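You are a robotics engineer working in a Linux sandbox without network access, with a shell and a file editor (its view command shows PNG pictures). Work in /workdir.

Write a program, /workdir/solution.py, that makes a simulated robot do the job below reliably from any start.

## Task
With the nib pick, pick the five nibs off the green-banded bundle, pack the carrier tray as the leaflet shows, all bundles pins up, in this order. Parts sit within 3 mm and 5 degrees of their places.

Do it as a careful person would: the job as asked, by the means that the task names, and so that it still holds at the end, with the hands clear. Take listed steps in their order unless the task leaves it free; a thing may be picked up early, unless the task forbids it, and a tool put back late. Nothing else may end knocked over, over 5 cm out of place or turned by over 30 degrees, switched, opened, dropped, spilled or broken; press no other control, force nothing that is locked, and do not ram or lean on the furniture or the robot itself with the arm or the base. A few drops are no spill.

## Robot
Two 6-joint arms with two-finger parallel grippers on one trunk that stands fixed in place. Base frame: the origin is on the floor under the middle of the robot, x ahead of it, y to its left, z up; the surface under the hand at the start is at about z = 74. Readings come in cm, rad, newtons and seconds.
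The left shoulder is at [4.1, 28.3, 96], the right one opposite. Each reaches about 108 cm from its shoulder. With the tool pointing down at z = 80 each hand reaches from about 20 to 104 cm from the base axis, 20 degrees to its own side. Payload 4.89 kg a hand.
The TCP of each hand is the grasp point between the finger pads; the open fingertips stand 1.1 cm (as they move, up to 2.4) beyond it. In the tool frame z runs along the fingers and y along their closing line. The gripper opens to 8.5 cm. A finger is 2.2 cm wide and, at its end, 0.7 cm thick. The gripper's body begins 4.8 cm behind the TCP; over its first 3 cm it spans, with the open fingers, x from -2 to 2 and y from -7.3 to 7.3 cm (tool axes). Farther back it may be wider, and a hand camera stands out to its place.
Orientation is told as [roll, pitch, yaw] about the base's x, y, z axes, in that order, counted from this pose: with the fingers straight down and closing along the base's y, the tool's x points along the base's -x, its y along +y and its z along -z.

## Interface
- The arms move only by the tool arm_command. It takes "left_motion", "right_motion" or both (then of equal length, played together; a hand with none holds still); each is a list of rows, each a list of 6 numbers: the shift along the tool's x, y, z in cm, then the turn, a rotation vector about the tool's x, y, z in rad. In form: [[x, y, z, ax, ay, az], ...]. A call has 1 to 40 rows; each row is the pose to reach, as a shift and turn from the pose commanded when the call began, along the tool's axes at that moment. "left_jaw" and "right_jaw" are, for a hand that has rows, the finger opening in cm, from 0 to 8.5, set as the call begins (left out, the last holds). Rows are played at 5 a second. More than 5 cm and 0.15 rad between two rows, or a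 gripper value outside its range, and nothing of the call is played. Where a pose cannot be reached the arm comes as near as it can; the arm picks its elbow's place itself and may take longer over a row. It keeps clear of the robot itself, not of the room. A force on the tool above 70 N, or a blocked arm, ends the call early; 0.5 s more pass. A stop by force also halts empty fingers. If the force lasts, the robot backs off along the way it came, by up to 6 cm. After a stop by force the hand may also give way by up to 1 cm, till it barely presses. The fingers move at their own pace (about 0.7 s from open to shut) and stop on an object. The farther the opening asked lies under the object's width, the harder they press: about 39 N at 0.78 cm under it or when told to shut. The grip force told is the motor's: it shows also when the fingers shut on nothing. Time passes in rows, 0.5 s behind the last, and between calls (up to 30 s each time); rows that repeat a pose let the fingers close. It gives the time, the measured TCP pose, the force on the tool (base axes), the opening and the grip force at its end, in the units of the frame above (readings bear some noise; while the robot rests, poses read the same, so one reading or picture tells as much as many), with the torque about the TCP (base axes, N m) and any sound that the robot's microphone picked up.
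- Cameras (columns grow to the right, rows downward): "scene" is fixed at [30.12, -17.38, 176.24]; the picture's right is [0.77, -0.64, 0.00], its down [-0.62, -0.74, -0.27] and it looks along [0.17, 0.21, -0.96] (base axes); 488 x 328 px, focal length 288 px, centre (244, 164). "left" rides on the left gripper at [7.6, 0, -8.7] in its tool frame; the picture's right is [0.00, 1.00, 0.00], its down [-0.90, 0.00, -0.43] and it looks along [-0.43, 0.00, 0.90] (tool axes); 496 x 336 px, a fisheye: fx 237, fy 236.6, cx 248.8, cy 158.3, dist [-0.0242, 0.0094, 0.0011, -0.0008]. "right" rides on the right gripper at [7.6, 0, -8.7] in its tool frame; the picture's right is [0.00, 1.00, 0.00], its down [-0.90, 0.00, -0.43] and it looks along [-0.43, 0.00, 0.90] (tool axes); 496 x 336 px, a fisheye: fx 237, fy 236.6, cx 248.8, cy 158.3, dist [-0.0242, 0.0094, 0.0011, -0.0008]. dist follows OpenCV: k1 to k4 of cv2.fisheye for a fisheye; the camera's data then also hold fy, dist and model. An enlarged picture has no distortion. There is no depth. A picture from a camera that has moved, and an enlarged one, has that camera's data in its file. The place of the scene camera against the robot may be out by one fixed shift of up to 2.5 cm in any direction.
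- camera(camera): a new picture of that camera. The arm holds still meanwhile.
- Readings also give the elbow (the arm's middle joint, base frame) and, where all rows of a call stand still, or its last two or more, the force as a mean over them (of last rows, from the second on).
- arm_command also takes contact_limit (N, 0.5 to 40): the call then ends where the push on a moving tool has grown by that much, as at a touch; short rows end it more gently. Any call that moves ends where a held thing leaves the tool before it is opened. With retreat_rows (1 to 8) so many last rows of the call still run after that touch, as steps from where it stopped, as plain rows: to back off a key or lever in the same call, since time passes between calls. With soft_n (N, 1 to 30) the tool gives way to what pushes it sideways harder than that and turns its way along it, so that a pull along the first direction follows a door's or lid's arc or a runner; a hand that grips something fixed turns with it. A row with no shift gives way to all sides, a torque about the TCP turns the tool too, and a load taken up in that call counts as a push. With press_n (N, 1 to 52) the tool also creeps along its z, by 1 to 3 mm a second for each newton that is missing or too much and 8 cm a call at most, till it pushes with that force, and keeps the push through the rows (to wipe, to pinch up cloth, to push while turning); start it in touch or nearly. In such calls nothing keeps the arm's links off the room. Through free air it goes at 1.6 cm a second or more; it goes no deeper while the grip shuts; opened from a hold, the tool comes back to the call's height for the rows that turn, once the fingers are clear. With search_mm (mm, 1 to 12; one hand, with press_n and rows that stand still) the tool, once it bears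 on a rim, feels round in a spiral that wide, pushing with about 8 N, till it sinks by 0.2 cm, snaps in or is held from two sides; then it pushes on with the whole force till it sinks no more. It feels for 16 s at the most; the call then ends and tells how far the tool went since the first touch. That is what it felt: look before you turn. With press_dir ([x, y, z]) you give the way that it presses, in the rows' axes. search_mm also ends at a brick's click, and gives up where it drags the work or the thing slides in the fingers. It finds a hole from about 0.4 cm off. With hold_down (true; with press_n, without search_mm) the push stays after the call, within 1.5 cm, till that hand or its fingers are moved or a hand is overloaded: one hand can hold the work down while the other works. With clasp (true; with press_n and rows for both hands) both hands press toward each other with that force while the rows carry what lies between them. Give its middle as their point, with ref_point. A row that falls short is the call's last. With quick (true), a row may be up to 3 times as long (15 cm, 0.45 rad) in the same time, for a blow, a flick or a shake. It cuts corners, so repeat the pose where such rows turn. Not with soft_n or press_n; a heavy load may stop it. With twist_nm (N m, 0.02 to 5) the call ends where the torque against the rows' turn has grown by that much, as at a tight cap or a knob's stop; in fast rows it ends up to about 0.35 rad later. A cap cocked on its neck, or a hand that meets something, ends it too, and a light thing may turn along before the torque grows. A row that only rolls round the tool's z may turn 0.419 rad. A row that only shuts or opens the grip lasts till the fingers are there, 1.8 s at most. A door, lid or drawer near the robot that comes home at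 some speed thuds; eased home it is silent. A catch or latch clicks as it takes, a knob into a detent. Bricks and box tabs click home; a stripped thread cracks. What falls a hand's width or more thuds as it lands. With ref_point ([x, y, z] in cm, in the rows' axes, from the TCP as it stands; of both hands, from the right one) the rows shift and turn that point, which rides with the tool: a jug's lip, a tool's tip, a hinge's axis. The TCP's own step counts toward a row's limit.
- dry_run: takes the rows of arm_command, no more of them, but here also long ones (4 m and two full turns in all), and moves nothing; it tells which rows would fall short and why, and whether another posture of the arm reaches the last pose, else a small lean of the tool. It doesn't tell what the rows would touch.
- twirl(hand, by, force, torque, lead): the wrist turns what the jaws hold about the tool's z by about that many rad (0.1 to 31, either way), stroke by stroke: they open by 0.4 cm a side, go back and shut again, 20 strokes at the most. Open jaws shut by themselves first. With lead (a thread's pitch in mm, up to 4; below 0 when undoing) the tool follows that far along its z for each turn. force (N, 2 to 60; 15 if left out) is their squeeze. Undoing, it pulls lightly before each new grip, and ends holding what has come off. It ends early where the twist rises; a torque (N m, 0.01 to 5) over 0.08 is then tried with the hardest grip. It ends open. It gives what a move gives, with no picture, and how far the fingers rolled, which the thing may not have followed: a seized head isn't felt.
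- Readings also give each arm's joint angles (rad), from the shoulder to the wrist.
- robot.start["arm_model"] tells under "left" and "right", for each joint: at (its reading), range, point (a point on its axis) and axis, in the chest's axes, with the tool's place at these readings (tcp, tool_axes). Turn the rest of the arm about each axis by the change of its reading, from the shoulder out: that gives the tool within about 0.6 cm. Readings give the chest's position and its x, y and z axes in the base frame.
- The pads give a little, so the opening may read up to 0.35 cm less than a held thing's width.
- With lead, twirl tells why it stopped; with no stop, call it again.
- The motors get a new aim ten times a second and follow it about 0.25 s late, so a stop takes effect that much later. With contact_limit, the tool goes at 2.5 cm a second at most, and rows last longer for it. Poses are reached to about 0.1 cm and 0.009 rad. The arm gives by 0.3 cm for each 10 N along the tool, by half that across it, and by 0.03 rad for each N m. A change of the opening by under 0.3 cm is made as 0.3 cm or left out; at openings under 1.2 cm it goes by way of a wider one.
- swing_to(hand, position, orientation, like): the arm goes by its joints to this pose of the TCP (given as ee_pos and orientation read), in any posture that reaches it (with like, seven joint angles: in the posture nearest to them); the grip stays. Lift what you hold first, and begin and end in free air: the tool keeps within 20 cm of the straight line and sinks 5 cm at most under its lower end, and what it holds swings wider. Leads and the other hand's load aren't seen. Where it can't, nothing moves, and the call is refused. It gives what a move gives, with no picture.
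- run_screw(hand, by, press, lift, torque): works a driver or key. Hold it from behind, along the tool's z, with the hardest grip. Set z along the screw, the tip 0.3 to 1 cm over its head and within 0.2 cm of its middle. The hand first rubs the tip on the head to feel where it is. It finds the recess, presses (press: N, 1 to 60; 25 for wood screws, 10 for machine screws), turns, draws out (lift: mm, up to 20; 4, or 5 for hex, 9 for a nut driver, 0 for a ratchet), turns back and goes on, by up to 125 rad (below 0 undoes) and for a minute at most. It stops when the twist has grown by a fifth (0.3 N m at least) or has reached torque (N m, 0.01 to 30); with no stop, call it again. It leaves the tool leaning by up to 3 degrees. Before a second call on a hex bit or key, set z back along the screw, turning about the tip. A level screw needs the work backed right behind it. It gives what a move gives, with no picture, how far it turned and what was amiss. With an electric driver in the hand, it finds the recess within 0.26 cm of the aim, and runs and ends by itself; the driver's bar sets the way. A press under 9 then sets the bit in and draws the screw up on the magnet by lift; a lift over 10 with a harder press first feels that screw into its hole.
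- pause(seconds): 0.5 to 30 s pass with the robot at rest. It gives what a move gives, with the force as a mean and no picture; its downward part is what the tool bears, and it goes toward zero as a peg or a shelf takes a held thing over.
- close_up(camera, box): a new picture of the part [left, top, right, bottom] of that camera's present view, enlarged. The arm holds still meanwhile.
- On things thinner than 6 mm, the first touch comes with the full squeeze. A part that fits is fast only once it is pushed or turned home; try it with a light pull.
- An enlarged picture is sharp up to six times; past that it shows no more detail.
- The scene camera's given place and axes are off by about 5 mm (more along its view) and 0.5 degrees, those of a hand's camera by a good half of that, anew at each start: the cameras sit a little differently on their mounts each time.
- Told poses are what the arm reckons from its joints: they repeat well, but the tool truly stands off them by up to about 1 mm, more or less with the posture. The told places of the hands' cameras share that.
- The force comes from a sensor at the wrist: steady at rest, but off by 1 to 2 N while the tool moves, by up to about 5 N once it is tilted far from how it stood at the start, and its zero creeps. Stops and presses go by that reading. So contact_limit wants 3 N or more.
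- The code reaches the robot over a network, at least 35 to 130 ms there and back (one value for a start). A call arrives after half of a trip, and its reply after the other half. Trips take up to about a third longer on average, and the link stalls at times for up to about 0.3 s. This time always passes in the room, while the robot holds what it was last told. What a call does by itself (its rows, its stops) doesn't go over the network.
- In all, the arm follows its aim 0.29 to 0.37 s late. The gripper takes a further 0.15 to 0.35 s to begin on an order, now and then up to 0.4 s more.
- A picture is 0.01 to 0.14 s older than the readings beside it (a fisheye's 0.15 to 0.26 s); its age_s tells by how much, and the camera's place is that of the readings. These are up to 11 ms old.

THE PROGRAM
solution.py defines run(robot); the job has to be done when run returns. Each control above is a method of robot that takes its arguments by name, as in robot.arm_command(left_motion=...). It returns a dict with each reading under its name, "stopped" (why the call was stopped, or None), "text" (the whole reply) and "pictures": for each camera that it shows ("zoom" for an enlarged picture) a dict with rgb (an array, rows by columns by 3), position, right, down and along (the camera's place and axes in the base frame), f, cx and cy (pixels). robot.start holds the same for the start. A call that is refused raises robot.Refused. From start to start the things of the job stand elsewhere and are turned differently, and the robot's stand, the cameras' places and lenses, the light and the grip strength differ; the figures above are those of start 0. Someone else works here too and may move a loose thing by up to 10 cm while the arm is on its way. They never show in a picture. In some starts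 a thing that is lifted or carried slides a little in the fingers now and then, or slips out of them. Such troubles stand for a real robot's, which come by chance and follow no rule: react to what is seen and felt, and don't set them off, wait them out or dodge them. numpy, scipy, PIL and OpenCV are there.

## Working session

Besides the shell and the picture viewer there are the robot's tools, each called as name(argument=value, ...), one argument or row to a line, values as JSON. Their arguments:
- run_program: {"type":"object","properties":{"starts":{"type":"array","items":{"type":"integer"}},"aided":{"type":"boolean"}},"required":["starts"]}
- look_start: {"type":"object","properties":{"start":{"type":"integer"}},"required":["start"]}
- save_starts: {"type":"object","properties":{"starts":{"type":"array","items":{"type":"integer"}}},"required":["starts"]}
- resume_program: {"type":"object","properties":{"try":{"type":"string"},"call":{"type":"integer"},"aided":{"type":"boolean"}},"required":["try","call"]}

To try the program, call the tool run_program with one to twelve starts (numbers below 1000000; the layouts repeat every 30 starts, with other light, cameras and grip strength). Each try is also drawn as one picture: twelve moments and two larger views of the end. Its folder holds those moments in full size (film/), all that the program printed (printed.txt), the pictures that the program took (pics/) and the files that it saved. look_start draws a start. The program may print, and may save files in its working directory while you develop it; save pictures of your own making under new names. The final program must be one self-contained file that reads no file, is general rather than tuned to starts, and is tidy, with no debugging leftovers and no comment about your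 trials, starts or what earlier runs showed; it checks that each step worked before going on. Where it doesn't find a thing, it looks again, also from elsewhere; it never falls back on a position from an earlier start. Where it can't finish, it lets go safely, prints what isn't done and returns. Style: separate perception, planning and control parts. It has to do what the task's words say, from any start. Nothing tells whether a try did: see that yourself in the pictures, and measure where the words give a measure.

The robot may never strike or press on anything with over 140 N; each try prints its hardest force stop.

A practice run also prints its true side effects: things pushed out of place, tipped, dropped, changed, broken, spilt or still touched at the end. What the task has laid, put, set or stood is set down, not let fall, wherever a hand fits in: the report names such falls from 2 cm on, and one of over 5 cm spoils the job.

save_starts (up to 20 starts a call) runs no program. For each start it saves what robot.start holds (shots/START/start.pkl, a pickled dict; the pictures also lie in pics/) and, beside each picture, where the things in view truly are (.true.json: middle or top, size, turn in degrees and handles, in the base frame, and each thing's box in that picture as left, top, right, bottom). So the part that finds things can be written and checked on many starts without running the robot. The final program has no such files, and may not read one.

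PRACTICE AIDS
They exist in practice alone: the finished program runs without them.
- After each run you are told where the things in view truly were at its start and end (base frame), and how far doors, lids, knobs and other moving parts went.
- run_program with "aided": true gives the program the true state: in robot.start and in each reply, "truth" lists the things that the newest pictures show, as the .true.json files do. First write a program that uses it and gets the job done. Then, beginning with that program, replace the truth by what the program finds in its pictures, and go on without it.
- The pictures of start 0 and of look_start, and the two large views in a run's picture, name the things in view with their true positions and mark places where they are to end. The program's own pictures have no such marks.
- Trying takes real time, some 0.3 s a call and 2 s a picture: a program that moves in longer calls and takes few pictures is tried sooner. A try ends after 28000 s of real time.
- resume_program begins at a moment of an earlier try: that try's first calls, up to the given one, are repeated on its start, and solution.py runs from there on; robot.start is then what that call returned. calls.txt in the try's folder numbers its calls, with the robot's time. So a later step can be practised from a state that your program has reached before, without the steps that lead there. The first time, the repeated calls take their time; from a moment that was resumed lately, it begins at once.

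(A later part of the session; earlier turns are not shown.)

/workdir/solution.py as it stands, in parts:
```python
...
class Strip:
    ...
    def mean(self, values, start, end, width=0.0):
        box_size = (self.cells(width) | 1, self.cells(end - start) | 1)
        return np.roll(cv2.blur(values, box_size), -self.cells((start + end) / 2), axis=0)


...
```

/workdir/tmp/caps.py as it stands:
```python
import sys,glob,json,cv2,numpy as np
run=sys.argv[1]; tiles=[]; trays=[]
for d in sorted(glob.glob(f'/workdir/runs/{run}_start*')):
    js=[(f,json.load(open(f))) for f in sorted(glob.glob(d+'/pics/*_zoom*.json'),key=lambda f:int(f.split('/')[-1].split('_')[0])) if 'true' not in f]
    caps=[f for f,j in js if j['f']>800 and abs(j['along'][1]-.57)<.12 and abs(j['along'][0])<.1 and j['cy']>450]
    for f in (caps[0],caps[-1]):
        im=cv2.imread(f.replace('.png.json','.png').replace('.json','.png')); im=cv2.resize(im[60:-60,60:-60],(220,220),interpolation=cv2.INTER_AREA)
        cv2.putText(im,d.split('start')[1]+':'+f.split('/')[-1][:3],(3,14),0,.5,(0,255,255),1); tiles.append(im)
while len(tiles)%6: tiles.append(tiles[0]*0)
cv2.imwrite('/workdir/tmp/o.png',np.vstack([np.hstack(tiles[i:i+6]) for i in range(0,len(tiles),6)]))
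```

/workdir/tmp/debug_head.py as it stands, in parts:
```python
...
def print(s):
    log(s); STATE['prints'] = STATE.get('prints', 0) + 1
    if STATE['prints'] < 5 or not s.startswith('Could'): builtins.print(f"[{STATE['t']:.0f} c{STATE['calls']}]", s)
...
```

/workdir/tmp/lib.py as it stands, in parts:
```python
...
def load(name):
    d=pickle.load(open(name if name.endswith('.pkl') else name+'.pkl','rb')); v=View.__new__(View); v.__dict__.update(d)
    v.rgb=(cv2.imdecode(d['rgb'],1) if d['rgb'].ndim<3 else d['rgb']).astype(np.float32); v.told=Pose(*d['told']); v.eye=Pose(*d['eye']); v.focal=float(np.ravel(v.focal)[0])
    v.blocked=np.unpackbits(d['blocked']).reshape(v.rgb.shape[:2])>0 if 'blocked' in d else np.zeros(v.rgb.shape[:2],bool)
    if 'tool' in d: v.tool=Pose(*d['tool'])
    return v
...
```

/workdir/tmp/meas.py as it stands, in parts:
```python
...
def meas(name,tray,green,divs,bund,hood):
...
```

run_program(
  starts=[285,286,287,288,289,290,291,292,293],
)

```text
start 285: the program ran to its end; ended at 1247 s after 600 calls; force stops 0; side effects: none; picture: runs/046_start285/film.png
truly, at the start (base frame, cm): nib pick middle [58.0, -16.2, 75.7], turned -90.0 degrees; green-banded bundle middle [59.2, -4.9, 76.0], turned 174.0 degrees; carrier tray middle [76.6, -7.4, 76.2], turned 131.0 degrees; slotted divider middle [73.5, 14.6, 74.1], turned -91.0 degrees; slotted divider middle [80.3, 14.0, 76.3], turned -90.0 degrees; slotted divider middle [83.7, 14.0, 76.3], turned -90.0 degrees; slotted divider middle [87.1, 14.0, 76.3], turned -90.0 degrees; picked tube bundle middle [59.0, 28.1, 76.3], turned -92.0 degrees; picked tube bundle middle [66.7, 27.2, 77.7], turned -57.0 degrees; picked tube bundle middle [57.8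, 17.8, 76.3], turned 75.0 degrees; picked tube bundle middle [65.5, 16.8, 76.3], turned -99.0 degrees; picked tube bundle middle [56.8, -37.9, 77.7], turned 71.0 degrees; picked tube bundle middle [64.6, -37.6, 76.3], turned 94.0 degrees; picked tube bundle middle [57.1, -48.2, 76.3], turned -86.0 degrees; picked tube bundle middle [64.9, -48.0, 77.7], turned -169.0 degrees; dust hood middle [82.6, -39.1, 77.2], turned -81.0 degrees
truly, at the end (base frame, cm): nib pick middle [58.0, -16.2, 75.7], turned -90.0 degrees; green-banded bundle middle [76.6, -7.4, 77.8], turned -2.0 degrees; carrier tray middle [76.6, -7.4, 76.2], turned 131.0 degrees; slotted divider middle [78.2, -9.3, 76.3], turned 40.0 degrees; slotted divider middle [75.0, -5.5, 76.3], turned 40.0 degrees; slotted divider middle [78.5, -5.8, 76.3], turned 130.0 degrees; slotted divider middle [74.8, -9.0, 76.3], turned -50.0 degrees; picked tube bundle middle [80.5, -4.1, 77.8], turned 0.0 degrees; picked tube bundle middle [77.1, -0.2, 77.8], turned -58.0 degrees; picked tube bundle middle [73.3, -3.6, 77.8], turned 0.0 degrees; picked tube bundle middle [69.6, -6.9, 77.8], turned -1.0 degrees; picked tube bundle middle [76.0, -14.6, 77.8], turned 72.0 degrees; picked tube bundle middle [83.6, -8.0, 77.8], turned 0.0 degrees; picked tube bundle middle [79.8, -11.2, 77.8], turned -1.0 degrees; picked tube bundle middle [72.9, -10.7, 77.8], turned 177.0 degrees; dust hood middle [76.7, -7.4, 80.5], turned -50.0 degrees
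Could not yet fit the dividers: the divider does not show where it should be in the left hand.
Could not yet fit the dividers: the divider is not where it was.
Could not yet fit the dividers: the divider is not where it was.
Could not yet pack the eight other bundles: the bundle is not where it was.
The job is done.

start 286: the program ran to its end; ended at 1072 s after 523 calls; force stops 0; side effects: none; picture: runs/046_start286/film.png
truly, at the start (base frame, cm): nib pick middle [63.0, -1.2, 75.7], turned -90.0 degrees; green-banded bundle middle [64.4, 11.1, 76.0], turned -164.0 degrees; carrier tray middle [83.9, 2.7, 76.2], turned 80.0 degrees; slotted divider middle [81.9, 30.2, 76.3], turned -90.0 degrees; slotted divider middle [85.3, 29.0, 76.3], turned -90.0 degrees; slotted divider middle [88.7, 29.0, 76.3], turned -90.0 degrees; slotted divider middle [92.1, 29.0, 76.3], turned -90.0 degrees; picked tube bundle middle [63.7, 37.2, 76.3], turned -85.0 degrees; picked tube bundle middle [71.5, 37.4, 77.7], turned -49.0 degrees; picked tube bundle middle [63.9, 26.8, 76.3], turned 82.0 degrees; picked tube bundle middle [71.7, 27.0, 76.3], turned -92.0 degrees; picked tube bundle middle [62.5, -23.4, 77.7], turned 69.0 degrees; picked tube bundle middle [70.3, -23.4, 76.3], turned 92.0 degrees; picked tube bundle middle [62.4, -33.7, 76.3], turned -88.0 degrees; picked tube bundle middle [70.3, -33.8, 77.7], turned -171.0 degrees; dust hood middle [88.1, -24.2, 77.2], turned -103.0 degrees
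truly, at the end (base frame, cm): nib pick middle [63.0, -1.0, 75.7], turned -90.0 degrees; green-banded bundle middle [78.8, 1.3, 77.8], turned -58.0 degrees; carrier tray middle [78.8, 1.2, 76.2], turned 79.0 degrees; slotted divider middle [81.3, 0.8, 76.3], turned -101.0 degrees; slotted divider middle [76.3, 1.7, 76.3], turned -101.0 degrees; slotted divider middle [79.2, 3.7, 76.3], turned -11.0 degrees; slotted divider middle [78.3, -1.2, 76.3], turned -11.0 degrees; picked tube bundle middle [79.7, 6.2, 77.8], turned -57.0 degrees; picked tube bundle middle [74.8, 7.2, 77.8], turned -109.0 degrees; picked tube bundle middle [84.6, 5.3, 77.8], turned -59.0 degrees; picked tube bundle middle [73.9, 2.3, 77.8], turned -58.0 degrees; picked tube bundle middle [77.9, -3.7, 77.8], turned 100.0 degrees; picked tube bundle middle [83.6, 0.1, 77.8], turned 0.0 degrees; picked tube bundle middle [73.0, -2.8, 77.8], turned 32.0 degrees; picked tube bundle middle [83.0, -4.6, 77.8], turned -141.0 degrees; dust hood middle [78.8, 1.3, 80.5], turned -101.0 degrees
The job is done.

start 287: the program ran to its end; ended at 1069 s after 533 calls; force stops 0; side effects: none; picture: runs/046_start287/film.png
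truly, at the start (base frame, cm): nib pick middle [68.0, -11.2, 75.7], turned -90.0 degrees; green-banded bundle middle [67.9, 4.0, 76.0], turned 136.0 degrees; carrier tray middle [88.3, -6.9, 76.2], turned -96.0 degrees; slotted divider middle [86.9, 19.0, 76.3], turned -90.0 degrees; slotted divider middle [90.3, 18.8, 76.3], turned -91.0 degrees; slotted divider middle [93.7, 19.0, 76.3], turned -90.0 degrees; slotted divider middle [97.1, 19.0, 76.3], turned -90.0 degrees; picked tube bundle middle [70.4, 30.8, 76.3], turned -96.0 degrees; picked tube bundle middle [78.0, 29.3, 77.7], turned -61.0 degrees; picked tube bundle middle [68.4, 20.6, 76.3], turned 71.0 degrees; picked tube bundle middle [76.1, 19.1, 76.3], turned -103.0 degrees; picked tube bundle middle [71.6, -31.6, 77.7], turned 54.0 degrees; picked tube bundle middle [79.2, -33.7, 76.3], turned 77.0 degrees; picked tube bundle middle [68.9, -41.6, 76.3], turned -103.0 degrees; picked tube bundle middle [76.5, -43.7, 77.7], turned 174.0 degrees; dust hood middle [97.2, -29.7, 77.2], turned -89.0 degrees
truly, at the end (base frame, cm): nib pick middle [68.0, -11.1, 75.7], turned -90.0 degrees; green-banded bundle middle [78.2, -2.3, 77.8], turned 0.0 degrees; carrier tray middle [78.3, -2.3, 76.2], turned -81.0 degrees; slotted divider middle [80.7, -1.9, 76.3], turned -81.0 degrees; slotted divider middle [75.9, -2.7, 76.3], turned -81.0 degrees; slotted divider middle [77.9, 0.1, 76.3], turned 9.0 degrees; slotted divider middle [78.7, -4.7, 76.3], turned 9.0 degrees; picked tube bundle middle [72.5, 1.8, 77.8], turned -31.0 degrees; picked tube bundle middle [82.6, 3.5, 77.8], turned -90.0 degrees; picked tube bundle middle [77.4, 2.5, 77.8], turned -31.0 degrees; picked tube bundle middle [83.2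, -1.4, 77.8], turned -30.0 degrees; picked tube bundle middle [79.1, -7.3, 77.8], turned 114.0 degrees; picked tube bundle middle [73.4, -3.1, 77.8], turned 57.0 degrees; picked tube bundle middle [83.9, -6.6, 77.8], turned 59.0 degrees; picked tube bundle middle [74.2, -7.9, 77.8], turned -125.0 degrees; dust hood middle [78.2, -2.3, 80.5], turned -81.0 degrees
Could not yet pack the eight other bundles: the bundle is not where it was.
The job is done.

start 288: the program ran to its end; ended at 1045 s after 527 calls; force stops 0; side effects: none; picture: runs/046_start288/film.png
truly, at the start (base frame, cm): nib pick middle [58.0, -6.2, 75.7], turned -90.0 degrees; green-banded bundle middle [63.8, 7.1, 76.0], turned -170.0 degrees; carrier tray middle [81.1, -4.9, 76.2], turned -71.0 degrees; slotted divider middle [90.7, 19.5, 75.9], turned -94.0 degrees; slotted divider middle [80.3, 24.0, 76.3], turned -90.0 degrees; slotted divider middle [83.7, 24.0, 76.3], turned -90.0 degrees; slotted divider middle [87.1, 24.0, 76.3], turned -90.0 degrees; picked tube bundle middle [57.8, 30.6, 76.3], turned -78.0 degrees; picked tube bundle middle [65.5, 31.7, 77.7], turned -43.0 degrees; picked tube bundle middle [59.1, 20.3, 76.3], turned 89.0 degrees; picked tube bundle middle [66.9, 21.3, 76.3], turned -85.0 degrees; picked tube bundle middle [59.2, -28.7, 77.7], turned 69.0 degrees; picked tube bundle middle [67.0, -28.8, 76.3], turned 92.0 degrees; picked tube bundle middle [59.1, -39.0, 76.3], turned -88.0 degrees; picked tube bundle middle [66.9, -39.1, 77.7], turned -171.0 degrees; dust hood middle [84.1, -29.8, 77.2], turned 81.0 degrees
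truly, at the end (base frame, cm): nib pick middle [58.0, -6.1, 75.7], turned -90.0 degrees; green-banded bundle middle [78.2, -3.5, 77.8], turned -26.0 degrees; carrier tray middle [78.2, -3.4, 76.2], turned -71.0 degrees; slotted divider middle [77.3, -1.0, 76.3], turned 19.0 degrees; slotted divider middle [79.0, -5.8, 76.3], turned 19.0 degrees; slotted divider middle [80.6, -2.6, 76.3], turned -71.0 degrees; slotted divider middle [75.8, -4.3, 76.3], turned -71.0 degrees; picked tube bundle middle [76.5, 1.2, 77.8], turned -28.0 degrees; picked tube bundle middle [81.3, 3.0, 77.8], turned -73.0 degrees; picked tube bundle middle [71.8, -0.4, 77.8], turned -29.0 degrees; picked tube bundle middle [82.9, -1.8, 77.8], turned -31.0 degrees; picked tube bundle middle [79.9, -8.2, 77.8], turned 129.0 degrees; picked tube bundle middle [73.4, -5.1, 77.8], turned 61.0 degrees; picked tube bundle middle [84.6, -6.6, 77.8], turned 62.0 degrees; picked tube bundle middle [75.1, -9.7, 77.8], turned -111.0 degrees; dust hood middle [78.2, -3.5, 80.5], turned 110.0 degrees
The job is done.

start 289: the program ran to its end; ended at 1032 s after 535 calls; force stops 0; side effects: none; picture: runs/046_start289/film.png
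truly, at the start (base frame, cm): nib pick middle [68.0, -1.2, 75.7], turned -90.0 degrees; green-banded bundle middle [68.4, 13.2, 76.0], turned 160.0 degrees; carrier tray middle [97.4, 0.3, 76.2], turned 1.0 degrees; slotted divider middle [85.6, 27.7, 75.9], turned -90.0 degrees; slotted divider middle [101.8, 26.1, 75.9], turned -107.0 degrees; slotted divider middle [93.7, 29.0, 76.3], turned -90.0 degrees; slotted divider middle [97.1, 29.0, 76.3], turned -90.0 degrees; picked tube bundle middle [69.4, 39.5, 76.3], turned -86.0 degrees; picked tube bundle middle [77.1, 39.5, 77.7], turned -50.0 degrees; picked tube bundle middle [69.3, 29.1, 76.3], turned 81.0 degrees; picked tube bundle middle [77.1, 29.0, 76.3], turned -93.0 degrees; picked tube bundle middle [70.1, -17.9, 77.7], turned 69.0 degrees; picked tube bundle middle [77.9, -17.9, 76.3], turned 92.0 degrees; picked tube bundle middle [70.0, -28.3, 76.3], turned -88.0 degrees; picked tube bundle middle [77.9, -28.3, 77.7], turned -171.0 degrees; dust hood middle [95.3, -22.6, 77.2], turned -88.0 degrees
truly, at the end (base frame, cm): nib pick middle [67.8, -1.2, 75.7], turned -90.0 degrees; green-banded bundle middle [79.4, 0.5, 77.8], turned -74.0 degrees; carrier tray middle [79.4, 0.4, 76.2], turned 1.0 degrees; slotted divider middle [79.4, -2.1, 76.3], turned 1.0 degrees; slotted divider middle [79.4, 2.9, 76.3], turned 1.0 degrees; slotted divider middle [81.9, 0.4, 76.3], turned -89.0 degrees; slotted divider middle [76.9, 0.3, 76.3], turned -89.0 degrees; picked tube bundle middle [84.3, 5.6, 77.8], turned -43.0 degrees; picked tube bundle middle [74.4, 5.4, 77.8], turned -97.0 degrees; picked tube bundle middle [79.3, 5.5, 77.8], turned -45.0 degrees; picked tube bundle middle [84.4, 0.6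, 77.8], turned -45.0 degrees; picked tube bundle middle [74.5, -4.7, 77.8], turned 114.0 degrees; picked tube bundle middle [74.3, 0.4, 77.8], turned 43.0 degrees; picked tube bundle middle [84.4, -4.6, 77.8], turned 45.0 degrees; picked tube bundle middle [79.4, -4.5, 77.8], turned -125.0 degrees; dust hood middle [79.4, 0.4, 80.5], turned -89.0 degrees
Could not yet put the green bundle in the middle: the green bundle is not where it was.
The job is done.

start 290: the program ran to its end; ended at 1099 s after 542 calls; force stops 0; side effects: none; picture: runs/046_start290/film.png
truly, at the start (base frame, cm): nib pick middle [53.0, -16.2, 75.7], turned -90.0 degrees; green-banded bundle middle [51.9, -3.5, 76.0], turned 135.0 degrees; carrier tray middle [76.5, -14.8, 76.2], turned 52.0 degrees; slotted divider middle [68.9, 13.8, 75.9], turned -93.0 degrees; slotted divider middle [75.3, 14.0, 76.3], turned -90.0 degrees; slotted divider middle [78.7, 14.0, 76.3], turned -90.0 degrees; slotted divider middle [82.1, 14.0, 76.3], turned -90.0 degrees; picked tube bundle middle [52.6, 21.0, 76.3], turned -87.0 degrees; picked tube bundle middle [60.4, 20.8, 77.7], turned -52.0 degrees; picked tube bundle middle [52.3, 10.6, 76.3], turned 80.0 degrees; picked tube bundle middle [60.1, 10.4, 76.3], turned -94.0 degrees; picked tube bundle middle [53.5, -38.5, 77.7], turned 73.0 degrees; picked tube bundle middle [61.3, -38.1, 76.3], turned 96.0 degrees; picked tube bundle middle [54.0, -48.8, 76.3], turned -84.0 degrees; picked tube bundle middle [61.8, -48.4, 77.7], turned -167.0 degrees; dust hood middle [82.6, -43.8, 77.2], turned -8.0 degrees
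truly, at the end (base frame, cm): nib pick middle [53.1, -16.1, 75.7], turned -90.0 degrees; green-banded bundle middle [70.7, -10.1, 77.8], turned -96.0 degrees; carrier tray middle [70.7, -10.2, 76.2], turned 52.0 degrees; slotted divider middle [72.7, -11.7, 76.3], turned -128.0 degrees; slotted divider middle [68.7, -8.7, 76.3], turned 52.0 degrees; slotted divider middle [72.3, -8.3, 76.3], turned 143.0 degrees; slotted divider middle [69.2, -12.1, 76.3], turned 142.0 degrees; picked tube bundle middle [66.8, -7.1, 77.8], turned -91.0 degrees; picked tube bundle middle [69.8, -3.2, 77.8], turned -51.0 degrees; picked tube bundle middle [73.7, -6.2, 77.8], turned 0.0 degrees; picked tube bundle middle [77.7, -9.3, 77.8], turned 3.0 degrees; picked tube bundle middle [71.6, -17.2, 77.8], turned 73.0 degrees; picked tube bundle middle [63.7, -11.1, 77.8], turned 1.0 degrees; picked tube bundle middle [74.7, -13.2, 77.8], turned -29.0 degrees; picked tube bundle middle [67.7, -14.1, 77.8], turned -168.0 degrees; dust hood middle [70.7, -10.2, 80.5], turned 52.0 degrees
Could not yet put the green bundle in the middle: the fingers did not close on the green bundle.
The job is done.

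start 291: the program ran to its end; ended at 1354 s after 645 calls; force stops 0; side effects: none; picture: runs/046_start291/film.png
truly, at the start (base frame, cm): nib pick middle [48.0, -6.2, 75.7], turned -90.0 degrees; green-banded bundle middle [53.9, 2.7, 76.0], turned 169.0 degrees; carrier tray middle [75.3, 4.3, 76.2], turned 18.0 degrees; slotted divider middle [66.9, 24.0, 76.3], turned -90.0 degrees; slotted divider middle [70.3, 24.0, 76.3], turned -90.0 degrees; slotted divider middle [73.7, 24.0, 76.3], turned -90.0 degrees; slotted divider middle [77.1, 24.0, 76.3], turned -90.0 degrees; picked tube bundle middle [48.6, 34.5, 76.3], turned -83.0 degrees; picked tube bundle middle [56.3, 34.8, 77.7], turned -48.0 degrees; picked tube bundle middle [48.9, 24.1, 76.3], turned 84.0 degrees; picked tube bundle middle [56.7, 24.4, 76.3], turned -90.0 degrees; picked tube bundle middle [48.6, -25.0, 77.7], turned 79.0 degrees; picked tube bundle middle [56.3, -23.8, 76.3], turned 102.0 degrees; picked tube bundle middle [50.2, -35.2, 76.3], turned -78.0 degrees; picked tube bundle middle [57.9, -34.0, 77.7], turned -161.0 degrees; dust hood middle [76.9, -16.5, 77.2], turned 90.0 degrees
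truly, at the end (base frame, cm): nib pick middle [48.1, -7.4, 75.7], turned -90.0 degrees; green-banded bundle middle [75.1, 4.3, 77.8], turned -27.0 degrees; carrier tray middle [75.3, 4.2, 76.2], turned 18.0 degrees; slotted divider middle [76.1, 1.9, 76.3], turned -163.0 degrees; slotted divider middle [74.5, 6.6, 76.3], turned -163.0 degrees; slotted divider middle [77.6, 5.0, 76.3], turned -72.0 degrees; slotted divider middle [72.9, 3.5, 76.3], turned -72.0 degrees; picked tube bundle middle [73.7, 9.0, 77.8], turned 30.0 degrees; picked tube bundle middle [78.6, 10.6, 77.8], turned -79.0 degrees; picked tube bundle middle [68.9, 7.5, 77.8], turned 1.0 degrees; picked tube bundle middle [80.0, 5.8, 77.8], turned -30.0 degrees; picked tube bundle middle [77.0, -0.6, 77.8], turned 138.0 degrees; picked tube bundle middle [70.6, 2.6, 77.8], turned 61.0 degrees; picked tube bundle middle [81.6, 1.0, 77.8], turned 30.0 degrees; picked tube bundle middle [72.1, -1.9, 77.8], turned -101.0 degrees; dust hood middle [75.3, 4.3, 80.5], turned 108.0 degrees
Could not yet pack the eight other bundles: the bundle is not where it was.
Could not yet fit the hood: the hood slipped out of the right hand.
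The job is done.

start 292: the program ran to its end; ended at 1024 s after 511 calls; force stops 0; side effects: none; picture: runs/046_start292/film.png
truly, at the start (base frame, cm): nib pick middle [58.0, -1.2, 75.7], turned -90.0 degrees; green-banded bundle middle [56.2, 9.3, 76.0], turned -178.0 degrees; carrier tray middle [76.8, 2.3, 76.2], turned 10.0 degrees; slotted divider middle [76.9, 29.0, 76.3], turned -90.0 degrees; slotted divider middle [80.3, 29.0, 76.3], turned -90.0 degrees; slotted divider middle [83.7, 29.0, 76.3], turned -90.0 degrees; slotted divider middle [87.1, 29.0, 76.3], turned -90.0 degrees; picked tube bundle middle [59.9, 38.5, 76.3], turned -83.0 degrees; picked tube bundle middle [67.6, 39.0, 77.7], turned -47.0 degrees; picked tube bundle middle [60.4, 28.2, 76.3], turned 85.0 degrees; picked tube bundle middle [68.2, 28.5, 76.3], turned -90.0 degrees; picked tube bundle middle [63.4, -22.2, 77.7], turned 70.0 degrees; picked tube bundle middle [71.3, -22.0, 76.3], turned 93.0 degrees; picked tube bundle middle [63.5, -32.5, 76.3], turned -87.0 degrees; picked tube bundle middle [71.4, -32.4, 77.7], turned -170.0 degrees; dust hood middle [89.1, -21.7, 77.2], turned 177.0 degrees
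truly, at the end (base frame, cm): nib pick middle [58.0, -1.2, 75.7], turned -90.0 degrees; green-banded bundle middle [76.7, 2.4, 77.8], turned -31.0 degrees; carrier tray middle [76.8, 2.3, 76.2], turned 10.0 degrees; slotted divider middle [77.3, -0.2, 76.3], turned -171.0 degrees; slotted divider middle [76.5, 4.8, 76.3], turned -170.0 degrees; slotted divider middle [79.3, 2.7, 76.3], turned 99.0 degrees; slotted divider middle [74.4, 1.8, 76.3], turned 100.0 degrees; picked tube bundle middle [76.0, 7.3, 77.8], turned -31.0 degrees; picked tube bundle middle [80.9, 8.2, 77.8], turned -77.0 degrees; picked tube bundle middle [70.9, 6.5, 77.8], turned -29.0 degrees; picked tube bundle middle [81.7, 3.3, 77.8], turned -30.0 degrees; picked tube bundle middle [72.7, -3.6, 77.8], turned 131.0 degrees; picked tube bundle middle [71.8, 1.4, 77.8], turned 59.0 degrees; picked tube bundle middle [82.6, -1.8, 77.8], turned 60.0 degrees; picked tube bundle middle [77.7, -2.6, 77.8], turned -109.0 degrees; dust hood middle [76.9, 2.3, 80.5], turned -170.0 degrees
The job is done.

start 293: the program ran to its end; ended at 1180 s after 584 calls; force stops 0; side effects: none; picture: runs/046_start293/film.png
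truly, at the start (base frame, cm): nib pick middle [48.0, -11.2, 75.7], turned -90.0 degrees; green-banded bundle middle [47.6, -0.1, 76.0], turned 180.0 degrees; carrier tray middle [67.8, -5.9, 76.2], turned -170.0 degrees; slotted divider middle [66.9, 19.0, 76.3], turned -90.0 degrees; slotted divider middle [70.3, 19.0, 76.3], turned -90.0 degrees; slotted divider middle [73.7, 19.0, 76.3], turned -90.0 degrees; slotted divider middle [77.1, 19.0, 76.3], turned -90.0 degrees; picked tube bundle middle [48.9, 25.0, 76.3], turned -82.0 degrees; picked tube bundle middle [56.7, 25.6, 77.7], turned -46.0 degrees; picked tube bundle middle [49.6, 14.6, 76.3], turned 86.0 degrees; picked tube bundle middle [57.4, 15.2, 76.3], turned -89.0 degrees; picked tube bundle middle [48.6, -32.8, 77.7], turned 64.0 degrees; picked tube bundle middle [56.4, -33.6, 76.3], turned 87.0 degrees; picked tube bundle middle [47.5, -43.1, 76.3], turned -93.0 degrees; picked tube bundle middle [55.4, -43.9, 77.7], turned -176.0 degrees; dust hood middle [75.8, -36.0, 77.2], turned 73.0 degrees
truly, at the end (base frame, cm): nib pick middle [48.0, -11.1, 75.7], turned -90.0 degrees; green-banded bundle middle [67.9, -5.9, 77.8], turned 61.0 degrees; carrier tray middle [67.9, -5.8, 76.2], turned -170.0 degrees; slotted divider middle [68.3, -8.3, 76.3], turned 10.0 degrees; slotted divider middle [67.5, -3.4, 76.3], turned 10.0 degrees; slotted divider middle [70.4, -5.4, 76.3], turned 100.0 degrees; slotted divider middle [65.5, -6.3, 76.3], turned -80.0 degrees; picked tube bundle middle [67.0, -1.0, 77.8], turned 1.0 degrees; picked tube bundle middle [72.0, 0.1, 77.8], turned -75.0 degrees; picked tube bundle middle [62.1, -1.7, 77.8], turned -29.0 degrees; picked tube bundle middle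 [72.7, -4.9, 77.8], turned -30.0 degrees; picked tube bundle middle [64.0, -11.7, 77.8], turned 125.0 degrees; picked tube bundle middle [63.0, -6.7, 77.8], turned 28.0 degrees; picked tube bundle middle [73.7, -9.9, 77.8], turned 0.0 degrees; picked tube bundle middle [68.9, -10.7, 77.8], turned -109.0 degrees; dust hood middle [67.9, -5.9, 80.5], turned 100.0 degrees
Could not yet fit the dividers: the divider does not go into its place.
Could not yet pack the eight other bundles: the bundle slipped out of the right hand.
The job is done.
```

```bash
cd /workdir; cat > tmp/meas3.py <<'E'
from meas import *
R=[meas(285,(76.6,-7.4,131),(76.6,-7.4),[78.2,-9.3,75,-5.5,78.5,-5.8,74.8,-9],[80.5,-4.1,77.1,-.2,73.3,-3.6,69.6,-6.9,76,-14.6,83.6,-8,79.8,-11.2,72.9,-10.7],(76.7,-7.4)),
meas(286,(78.8,1.2,79),(78.8,1.3),[81.3,.8,76.3,1.7,79.2,3.7,78.3,-1.2],[79.7,6.2,74.8,7.2,84.6,5.3,73.9,2.3,77.9,-3.7,83.6,.1,73,-2.8,83,-4.6],(78.8,1.3)),
meas(287,(78.3,-2.3,-81),(78.2,-2.3),[80.7,-1.9,75.9,-2.7,77.9,.1,78.7,-4.7],[72.5,1.8,82.6,3.5,77.4,2.5,83.2,-1.4,79.1,-7.3,73.4,-3.1,83.9,-6.6,74.2,-7.9],(78.2,-2.3)),
meas(288,(78.2,-3.4,-71),(78.2,-3.5),[77.3,-1,79,-5.8,80.6,-2.6,75.8,-4.3],[76.5,1.2,81.3,3,71.8,-.4,82.9,-1.8,79.9,-8.2,73.4,-5.1,84.6,-6.6,75.1,-9.7],(78.2,-3.5)),
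meas(289,(79.4,.4,1),(79.4,.5),[79.4,-2.1,79.4,2.9,81.9,.4,76.9,.3],[84.3,5.6,74.4,5.4,79.3,5.5,84.4,.6,74.5,-4.7,74.3,.4,84.4,-4.6,79.4,-4.5],(79.4,.4)),
meas(290,(70.7,-10.2,52),(70.7,-10.1),[72.7,-11.7,68.7,-8.7,72.3,-8.3,69.2,-12.1],[66.8,-7.1,69.8,-3.2,73.7,-6.2,77.7,-9.3,71.6,-17.2,63.7,-11.1,74.7,-13.2,67.7,-14.1],(70.7,-10.2)),
meas(291,(75.3,4.2,18),(75.1,4.3),[76.1,1.9,74.5,6.6,77.6,5,72.9,3.5],[73.7,9,78.6,10.6,68.9,7.5,80,5.8,77,-.6,70.6,2.6,81.6,1,72.1,-1.9],(75.3,4.3)),
meas(292,(76.8,2.3,10),(76.7,2.4),[77.3,-.2,76.5,4.8,79.3,2.7,74.4,1.8],[76,7.3,80.9,8.2,70.9,6.5,81.7,3.3,72.7,-3.6,71.8,1.4,82.6,-1.8,77.7,-2.6],(76.9,2.3)),
meas(293,(67.9,-5.8,-170),(67.9,-5.9),[68.3,-8.3,67.5,-3.4,70.4,-5.4,65.5,-6.3],[67,-1,72,.1,62.1,-1.7,72.7,-4.9,64,-11.7,63,-6.7,73.7,-9.9,68.9,-10.7],(67.9,-5.9))]
off=np.vstack([r[0] for r in R]); print('rms mm',10*np.sqrt((off**2).sum(1).mean()),'max',10*np.linalg.norm(off,axis=1).max())
E
cd tmp; python3 meas3.py; cd ..; python3 tmp/caps.py 045; cp tmp/o.png tmp/o1.png; python3 tmp/caps.py 046; python3 -c "
import cv2,numpy as np
cv2.imwrite('tmp/o.png',np.vstack([cv2.imread('tmp/o1.png'),cv2.imread('tmp/o.png')]))"
```

```text
285 cells 9 green [0. 0.] bundle mm [0.2 1.  1.5 0.5 0.4 1.8 1.1 0.9 0.7] div 0.8 hood 0.8
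286 cells 9 green [0. 0.] bundle mm [0.7 0.6 1.2 0.9 1.3 0.6 2.2 0.9 2.4] div 0.7 hood 0.7
287 cells 9 green [0. 0.] bundle mm [1.  0.8 1.7 1.7 1.1 0.6 0.4 2.  1.4] div 0.7 hood 1.0
288 cells 9 green [0. 0.] bundle mm [0.8 1.1 0.6 0.7 0.2 1.  0.7 1.1 0.8] div 0.8 hood 0.8
289 cells 9 green [0. 0.] bundle mm [1.2 1.4 1.2 1.2 1.4 0.2 1.4 1.  1.4] div 0.4 hood 0.2
290 cells 9 green [0. 0.] bundle mm [1.  0.3 0.6 1.1 0.5 0.3 0.4 0.9 0.7] div 0.8 hood 0.2
291 cells 9 green [0. 0.] bundle mm [1.9 0.3 1.3 1.  0.4 1.8 1.1 0.4 1.7] div 0.6 hood 0.7
292 cells 9 green [0. 0.] bundle mm [1.9 0.9 1.3 2.3 1.7 1.3 1.3 0.4 0.4] div 1.0 hood 0.5
293 cells 9 green [0. 0.] bundle mm [0.7 1.  1.5 0.8 1.6 1.6 0.1 0.1 1.3] div 0.6 hood 0.7
rms mm 1.163500416026794 max 2.421736381160563
```

View /workdir/tmp/o.png

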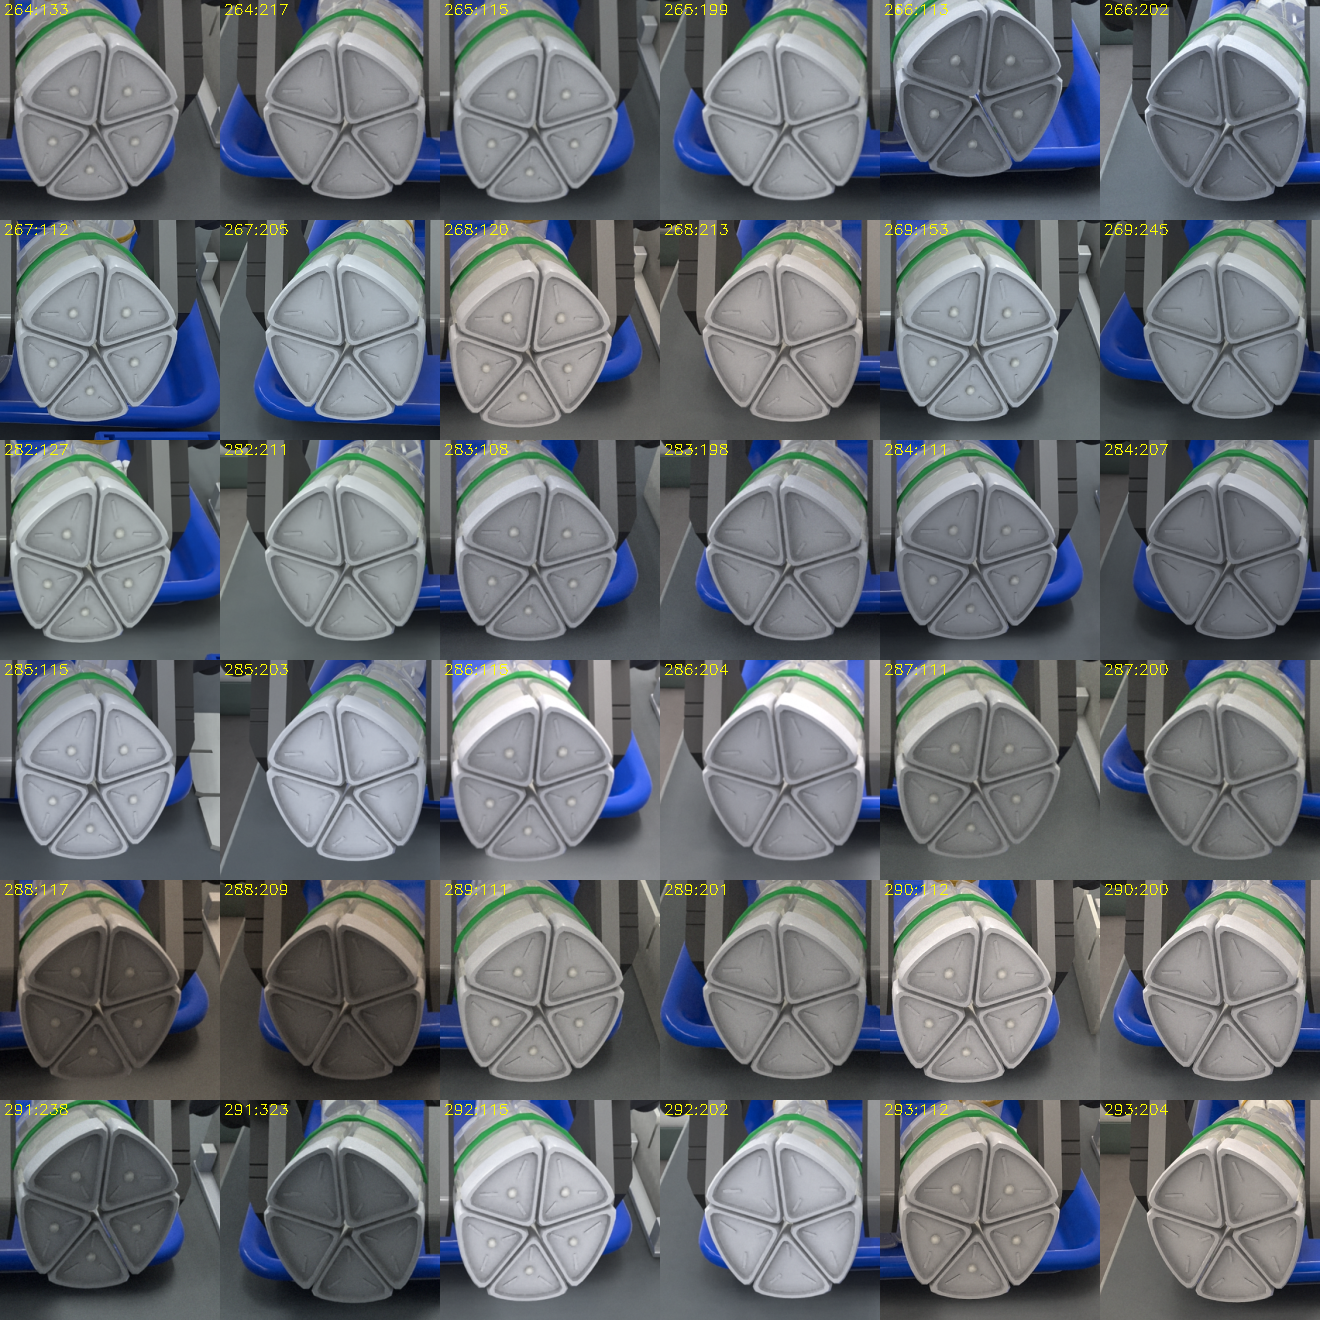

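```bash
cd /workdir && cat > tmp/trays.py <<'E'
import glob,json,cv2,numpy as np
T={240:(70.9,-1.4),241:(78.7,2.1),242:(79,-2.9),243:(73.9,-9.3),244:(69.1,8.8),245:(78.4,5.9),246:(79.3,2.3),247:(78.6,-2.2),248:(78.7,-1.2),249:(77.7,-5.4),250:(77.4,.8),251:(71.2,-7.4),
264:(71.2,-10.1),265:(70.4,-10.3),266:(79.8,-.4),267:(76.5,-4.3),268:(78.6,1.8),269:(69.2,.9),282:(76.3,4.5),283:(79.6,1.5),284:(74.2,6.6),
285:(76.6,-7.4),286:(78.8,1.2),287:(78.3,-2.3),288:(78.2,-3.4),289:(79.4,.4),290:(70.7,-10.2),291:(75.3,4.2),292:(76.8,2.3),293:(67.9,-5.8)}
tiles=[]
for s,(x,y) in T.items():
    d=glob.glob(f'/workdir/runs/04[456]_start{s}')[0]
    fs=sorted(glob.glob(d+'/pics/*_zoom*.json'),key=lambda f:int(f.split('/')[-1].split('_')[0]))
    best=None
    for f in fs:
        if 'true' in f: continue
        j=json.load(open(f)); r=np.array([x,y,80])-j['position']; z=r@j['along']
        u,v=j['cx']+j['f']*(r@j['right'])/z,j['cy']+j['f']*(r@j['down'])/z
        if z>19 and abs(u-248)<30 and abs(v-248)<30 and 18<496*z/j['f']<23: best=f
    im=cv2.resize(cv2.imread(best.replace('.png.json','.png').replace('.json','.png')),(250,250),interpolation=cv2.INTER_AREA)
    cv2.putText(im,f"{s}:{best.split('/')[-1][:3]}",(3,14),0,.5,(0,255,255),1); tiles.append(im)
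cv2.imwrite('/workdir/tmp/o.png',np.vstack([np.hstack(tiles[i:i+6]) for i in range(0,30,6)]))
E
python3 tmp/trays.py && echo ok; for d in runs/044_start240 runs/045_start264 runs/046_start293; do cmp solution.py $d/solution.py && echo same; done; grep -n "#" solution.py; grep -n "print(" solution.py; grep -niE "trial|earlier|debug|todo|start [0-9]|run [0-9]" solution.py; cat runs/04[456]_start*/printed.txt | sed 's/.*: //' | sort | uniq -c | sort -rn; grep -l "Could not" runs/04[456]_start*/printed.txt | wc -l
```

```text
same
same
same
28:# ---------------------------------------------------------------- geometry
130:# -------------------------------------------------------------- kinematics
143:        self.balks = []  # tool poses on the way to which the arm was stopped
216:# ------------------------------------------------------------------- shapes
264:DIVIDER_CORNERS = [(7.4, 0.0), (7.6, -0.4), (7.6, -3.4), (7.4, -3.8)]  # of one end, from the middle of the upper edge
277:# ------------------------------------------------------ perception: pictures
385:# ------------------------------------------------ perception: outline fitting
496:# ------------------------------------------------- perception: tray and bins
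662:# ------------------------------------------------------- perception: bundles
664:# A bundle's frame has its origin on the cap end and z toward the pins.
822:# ---------------------------------------------- perception: cap end and nibs
823:# The cap's frame has z pointing out of the bundle and x through one nib.
874:# ------------------------------------------------------ perception: dividers
876:# A divider's frame is in its middle, with x along it and z toward the mouths of its slots.
1048:# ------------------------------------------------- perception: pick and hood
1158:# -------------------------------------------------- perception: fallen things
1159:# A fallen thing may lean on others, so its pose is searched in all freedoms, in views from several sides.
1160:# The search starts at marks that show from all sides, and is scored by probes: pairs of points of which
1161:# the first should be brighter in some channel by about `full`, or, where that is negative, about as bright.
1162:# A thin thing may lie partly under the lip of a bin, and shows nothing to a view along its faces.
1163:# A thing that is round about its x or z axis has its probes given with the other of the two toward the camera.
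1336:# ------------------------------------------ perception: finding and following
1412:        # One picture tells little about the pick's distance, so its swing under a push is preferred to a free slide.
1421:# ------------------------------------------------ planning: the bench's things
1468:        self.seat = None  # its pose in the tray, once it is packed
1469:        self.home = None  # where the hand that holds it took it from, if it can go back there
1470:        self.margin = MARGIN  # the room that the fingers need round it
1471:        self.askew = askew  # whether it leans on something or lies on top of it
1472:        self.balked = False  # whether it met something when it was last to be set down
1527:        self.avoided = []  # places at which something unseen was in the way
1635:# ---------------------------------------------------------- planning: grasps
1636:# A grasp generator gives (cost, tool pose) for a thing's pose.
1639:WIDE, NARROW = 1.55, 0.78  # by how much the fingers open beyond a thing's width
1858:# ---------------------------------------------------------- planning: places
1864:# Two dividers with the slots up, then two across them with the slots down.
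1868:# Heights over the seat: to hover at, of its mouth, and under which a thing is in; then the step
1869:# of a sideways search for the mouth, and the push in N that tells of a stop.
1992:# The green bundle is held with its cap toward the right hand, whose needle comes up at it from the side.
2052:# ----------------------------------------------------------- control: a hand
2064:        self.load, self.held, self.width = None, None, 0.0  # the thing in the fingers, its pose in the tool frame, its width
2097:                # Rows count from the robot's own aim, which shows only in where the arm settles.
2227:# ----------------------------------------------------------- control: looking
2236:    PERCHES = (RACK_FLOOR / 2, 2.0, TRAY_RIM)  # heights that a divider may stand at: on a floor, on rails or a bin, on the tray
2407:# --------------------------------------------------- control: taking and putting
2649:# ---------------------------------------------------------- control: the nibs
2706:# ----------------------------------------------------------- control: the job
2735:        print("Not done: " + "; ".join(name for name, _ in steps) if steps else "The job is done.")
2746:                print(f"Could not yet {name}: {trouble}.")
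     30 The job is done.
      5 the green bundle is not where it was.
      5 the bundle is not where it was.
      4 the divider is not where it was.
      4 the bundle slipped out of the left hand.
      3 the divider does not go into its place.
      2 the hood slipped out of the right hand.
      2 the divider had to be drawn free.
      1 the fingers did not close on the tray.
      1 the fingers did not close on the green bundle.
      1 the fingers did not close on the bundle.
      1 the divider slipped out of the left hand.
      1 the divider does not show where it should be in the left hand.
      1 the bundle slipped out of the right hand.
16Traceback (most recent call last):
  File "/workdir/tmp/trays.py", line 15, in <module>
    im=cv2.resize(cv2.imread(best.replace('.png.json','.png').replace('.json','.png')),(250,250),interpolation=cv2.INTER_AREA)
                             ^^^^^^^^^^^^
AttributeError: 'NoneType' object has no attribute 'replace'
```

View /workdir/tmp/o.png

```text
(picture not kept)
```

```bash
cd /workdir && python3 - <<'E'
import glob,json,numpy as np
d='runs/044_start240'
for f in sorted(glob.glob(d+'/pics/*_zoom*.json'),key=lambda f:int(f.split('/')[-1].split('_')[0]))[-14:]:
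    j=json.load(open(f)); r=np.array([70.9,-1.4,80])-j['position']; z=r@j['along']
    print(f[-14:],round(z,1),round(j['cx']+j['f']*(r@j['right'])/z),round(j['cy']+j['f']*(r@j['down'])/z),round(496*z/j['f'],1))
E
for d in runs/04[456]_start*; do echo -n "$(ls $d/pics | grep png | tail -1)/$(wc -l < $d/calls.txt) "; done
```

```text
/506_zoom.json 20.9 225 262 27.0
/513_zoom.json 21.8 227 267 26.9
/514_zoom.json 21.8 407 449 10.8
/517_zoom.json 6.1 -2123 3078 3.8
/531_zoom.json 23.7 1290 783 13.3
/537_zoom.json 16.3 243 -197 10.5
/538_zoom.json 16.3 246 168 24.8
/545_zoom.json 16.9 246 176 25.0
/546_zoom.json 16.9 247 -77 8.4
/548_zoom.json 19.5 247 279 24.0
/549_zoom.json 19.5 246 263 21.9
/552_zoom.json 17.1 802 291 22.6
/558_zoom.json 19.7 248 225 31.6
/568_zoom.json 26.9 340 701 26.6
568_zoom.png/515 559_zoom.png/507 574_zoom.png/522 656_zoom.png/601 574_zoom.png/522 573_zoom.png/521 618_zoom.png/566 563_zoom.png/512 596_zoom.png/543 567_zoom.png/516 591_zoom.png/539 559_zoom.png/508 590_zoom.png/537 559_zoom.png/507 582_zoom.png/529 580_zoom.png/528 667_zoom.png/612 620_zoom.png/566 587_zoom.png/535 615_zoom.png/562 685_zoom.png/629 655_zoom.png/600 575_zoom.png/523 585_zoom.png/533 579_zoom.png/527 587_zoom.png/535 595_zoom.png/542 702_zoom.png/645 563_zoom.png/511 638_zoom.png/584 
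```

```bash
cd /workdir && sed -i "s/if z>19 and abs(u-248)<30 and abs(v-248)<30 and 18<496\*z\/j\['f'\]<23/if z>16 and abs(u-248)<40 and abs(v-255)<40 and 18<496*z\/j['f']<24.5/" tmp/trays.py && python3 tmp/trays.py && echo ok
```

```text
ok
```

View /workdir/tmp/o.png

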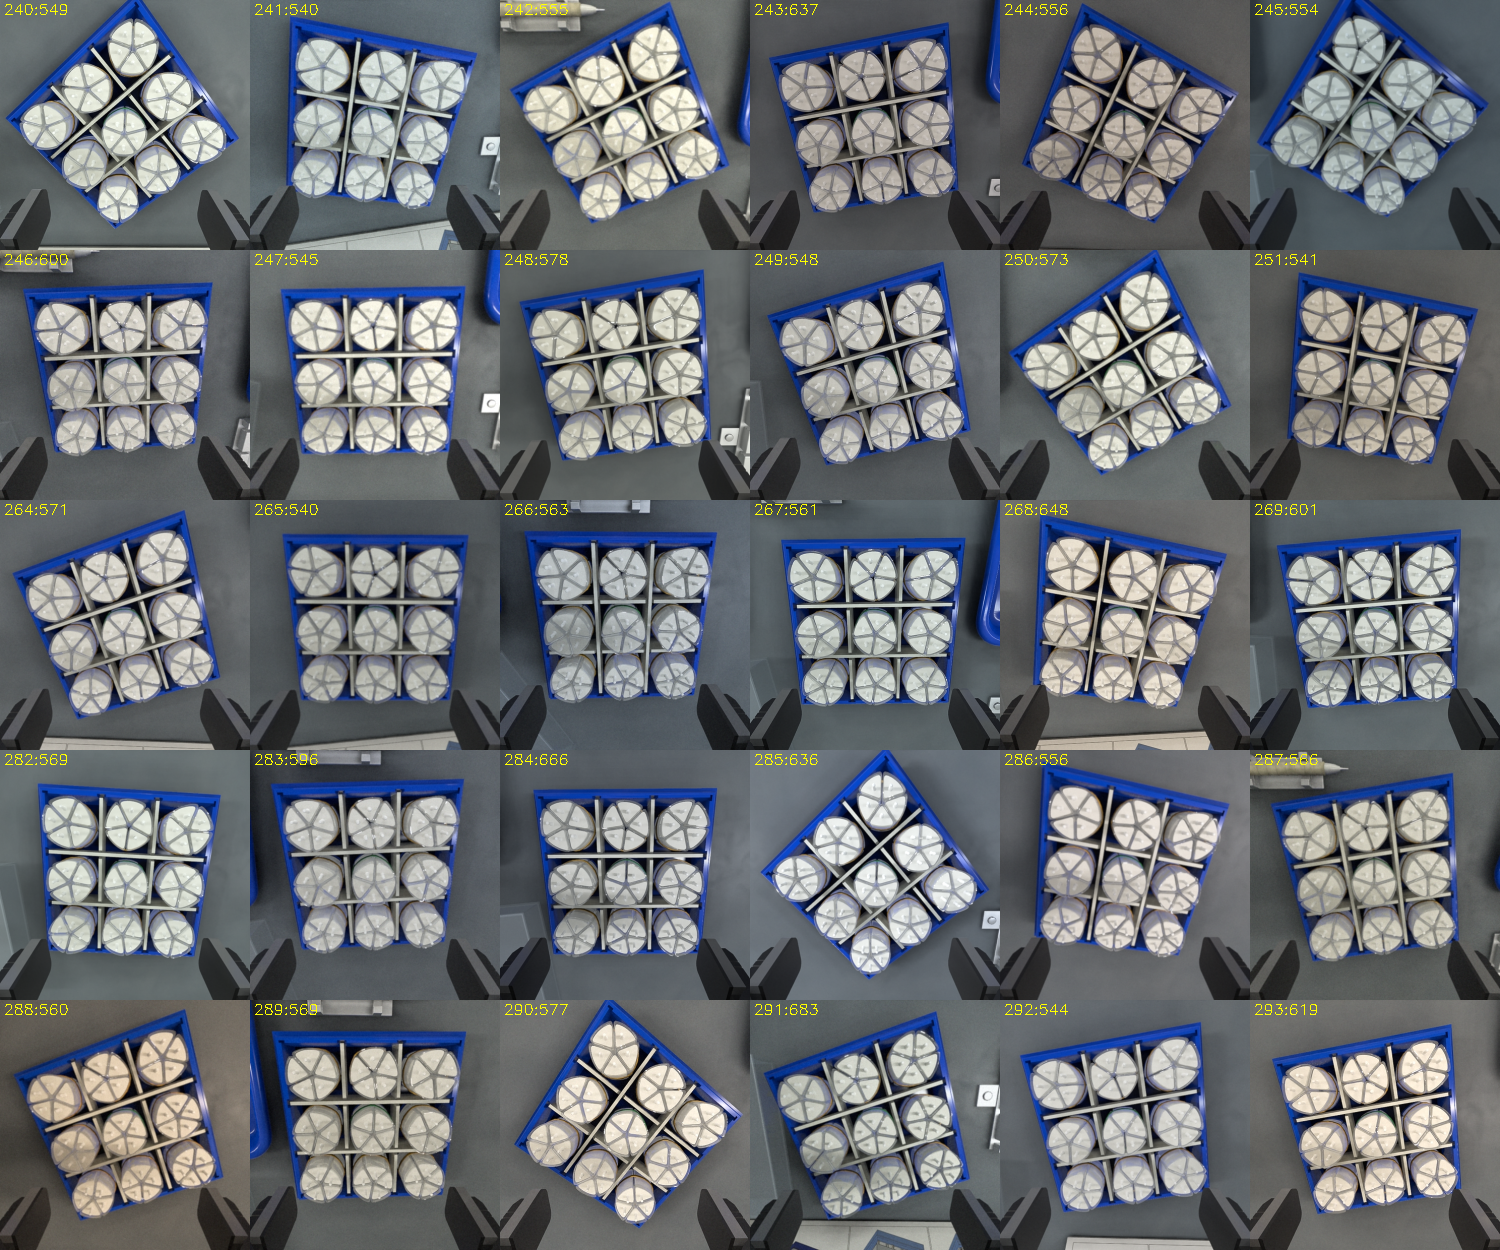

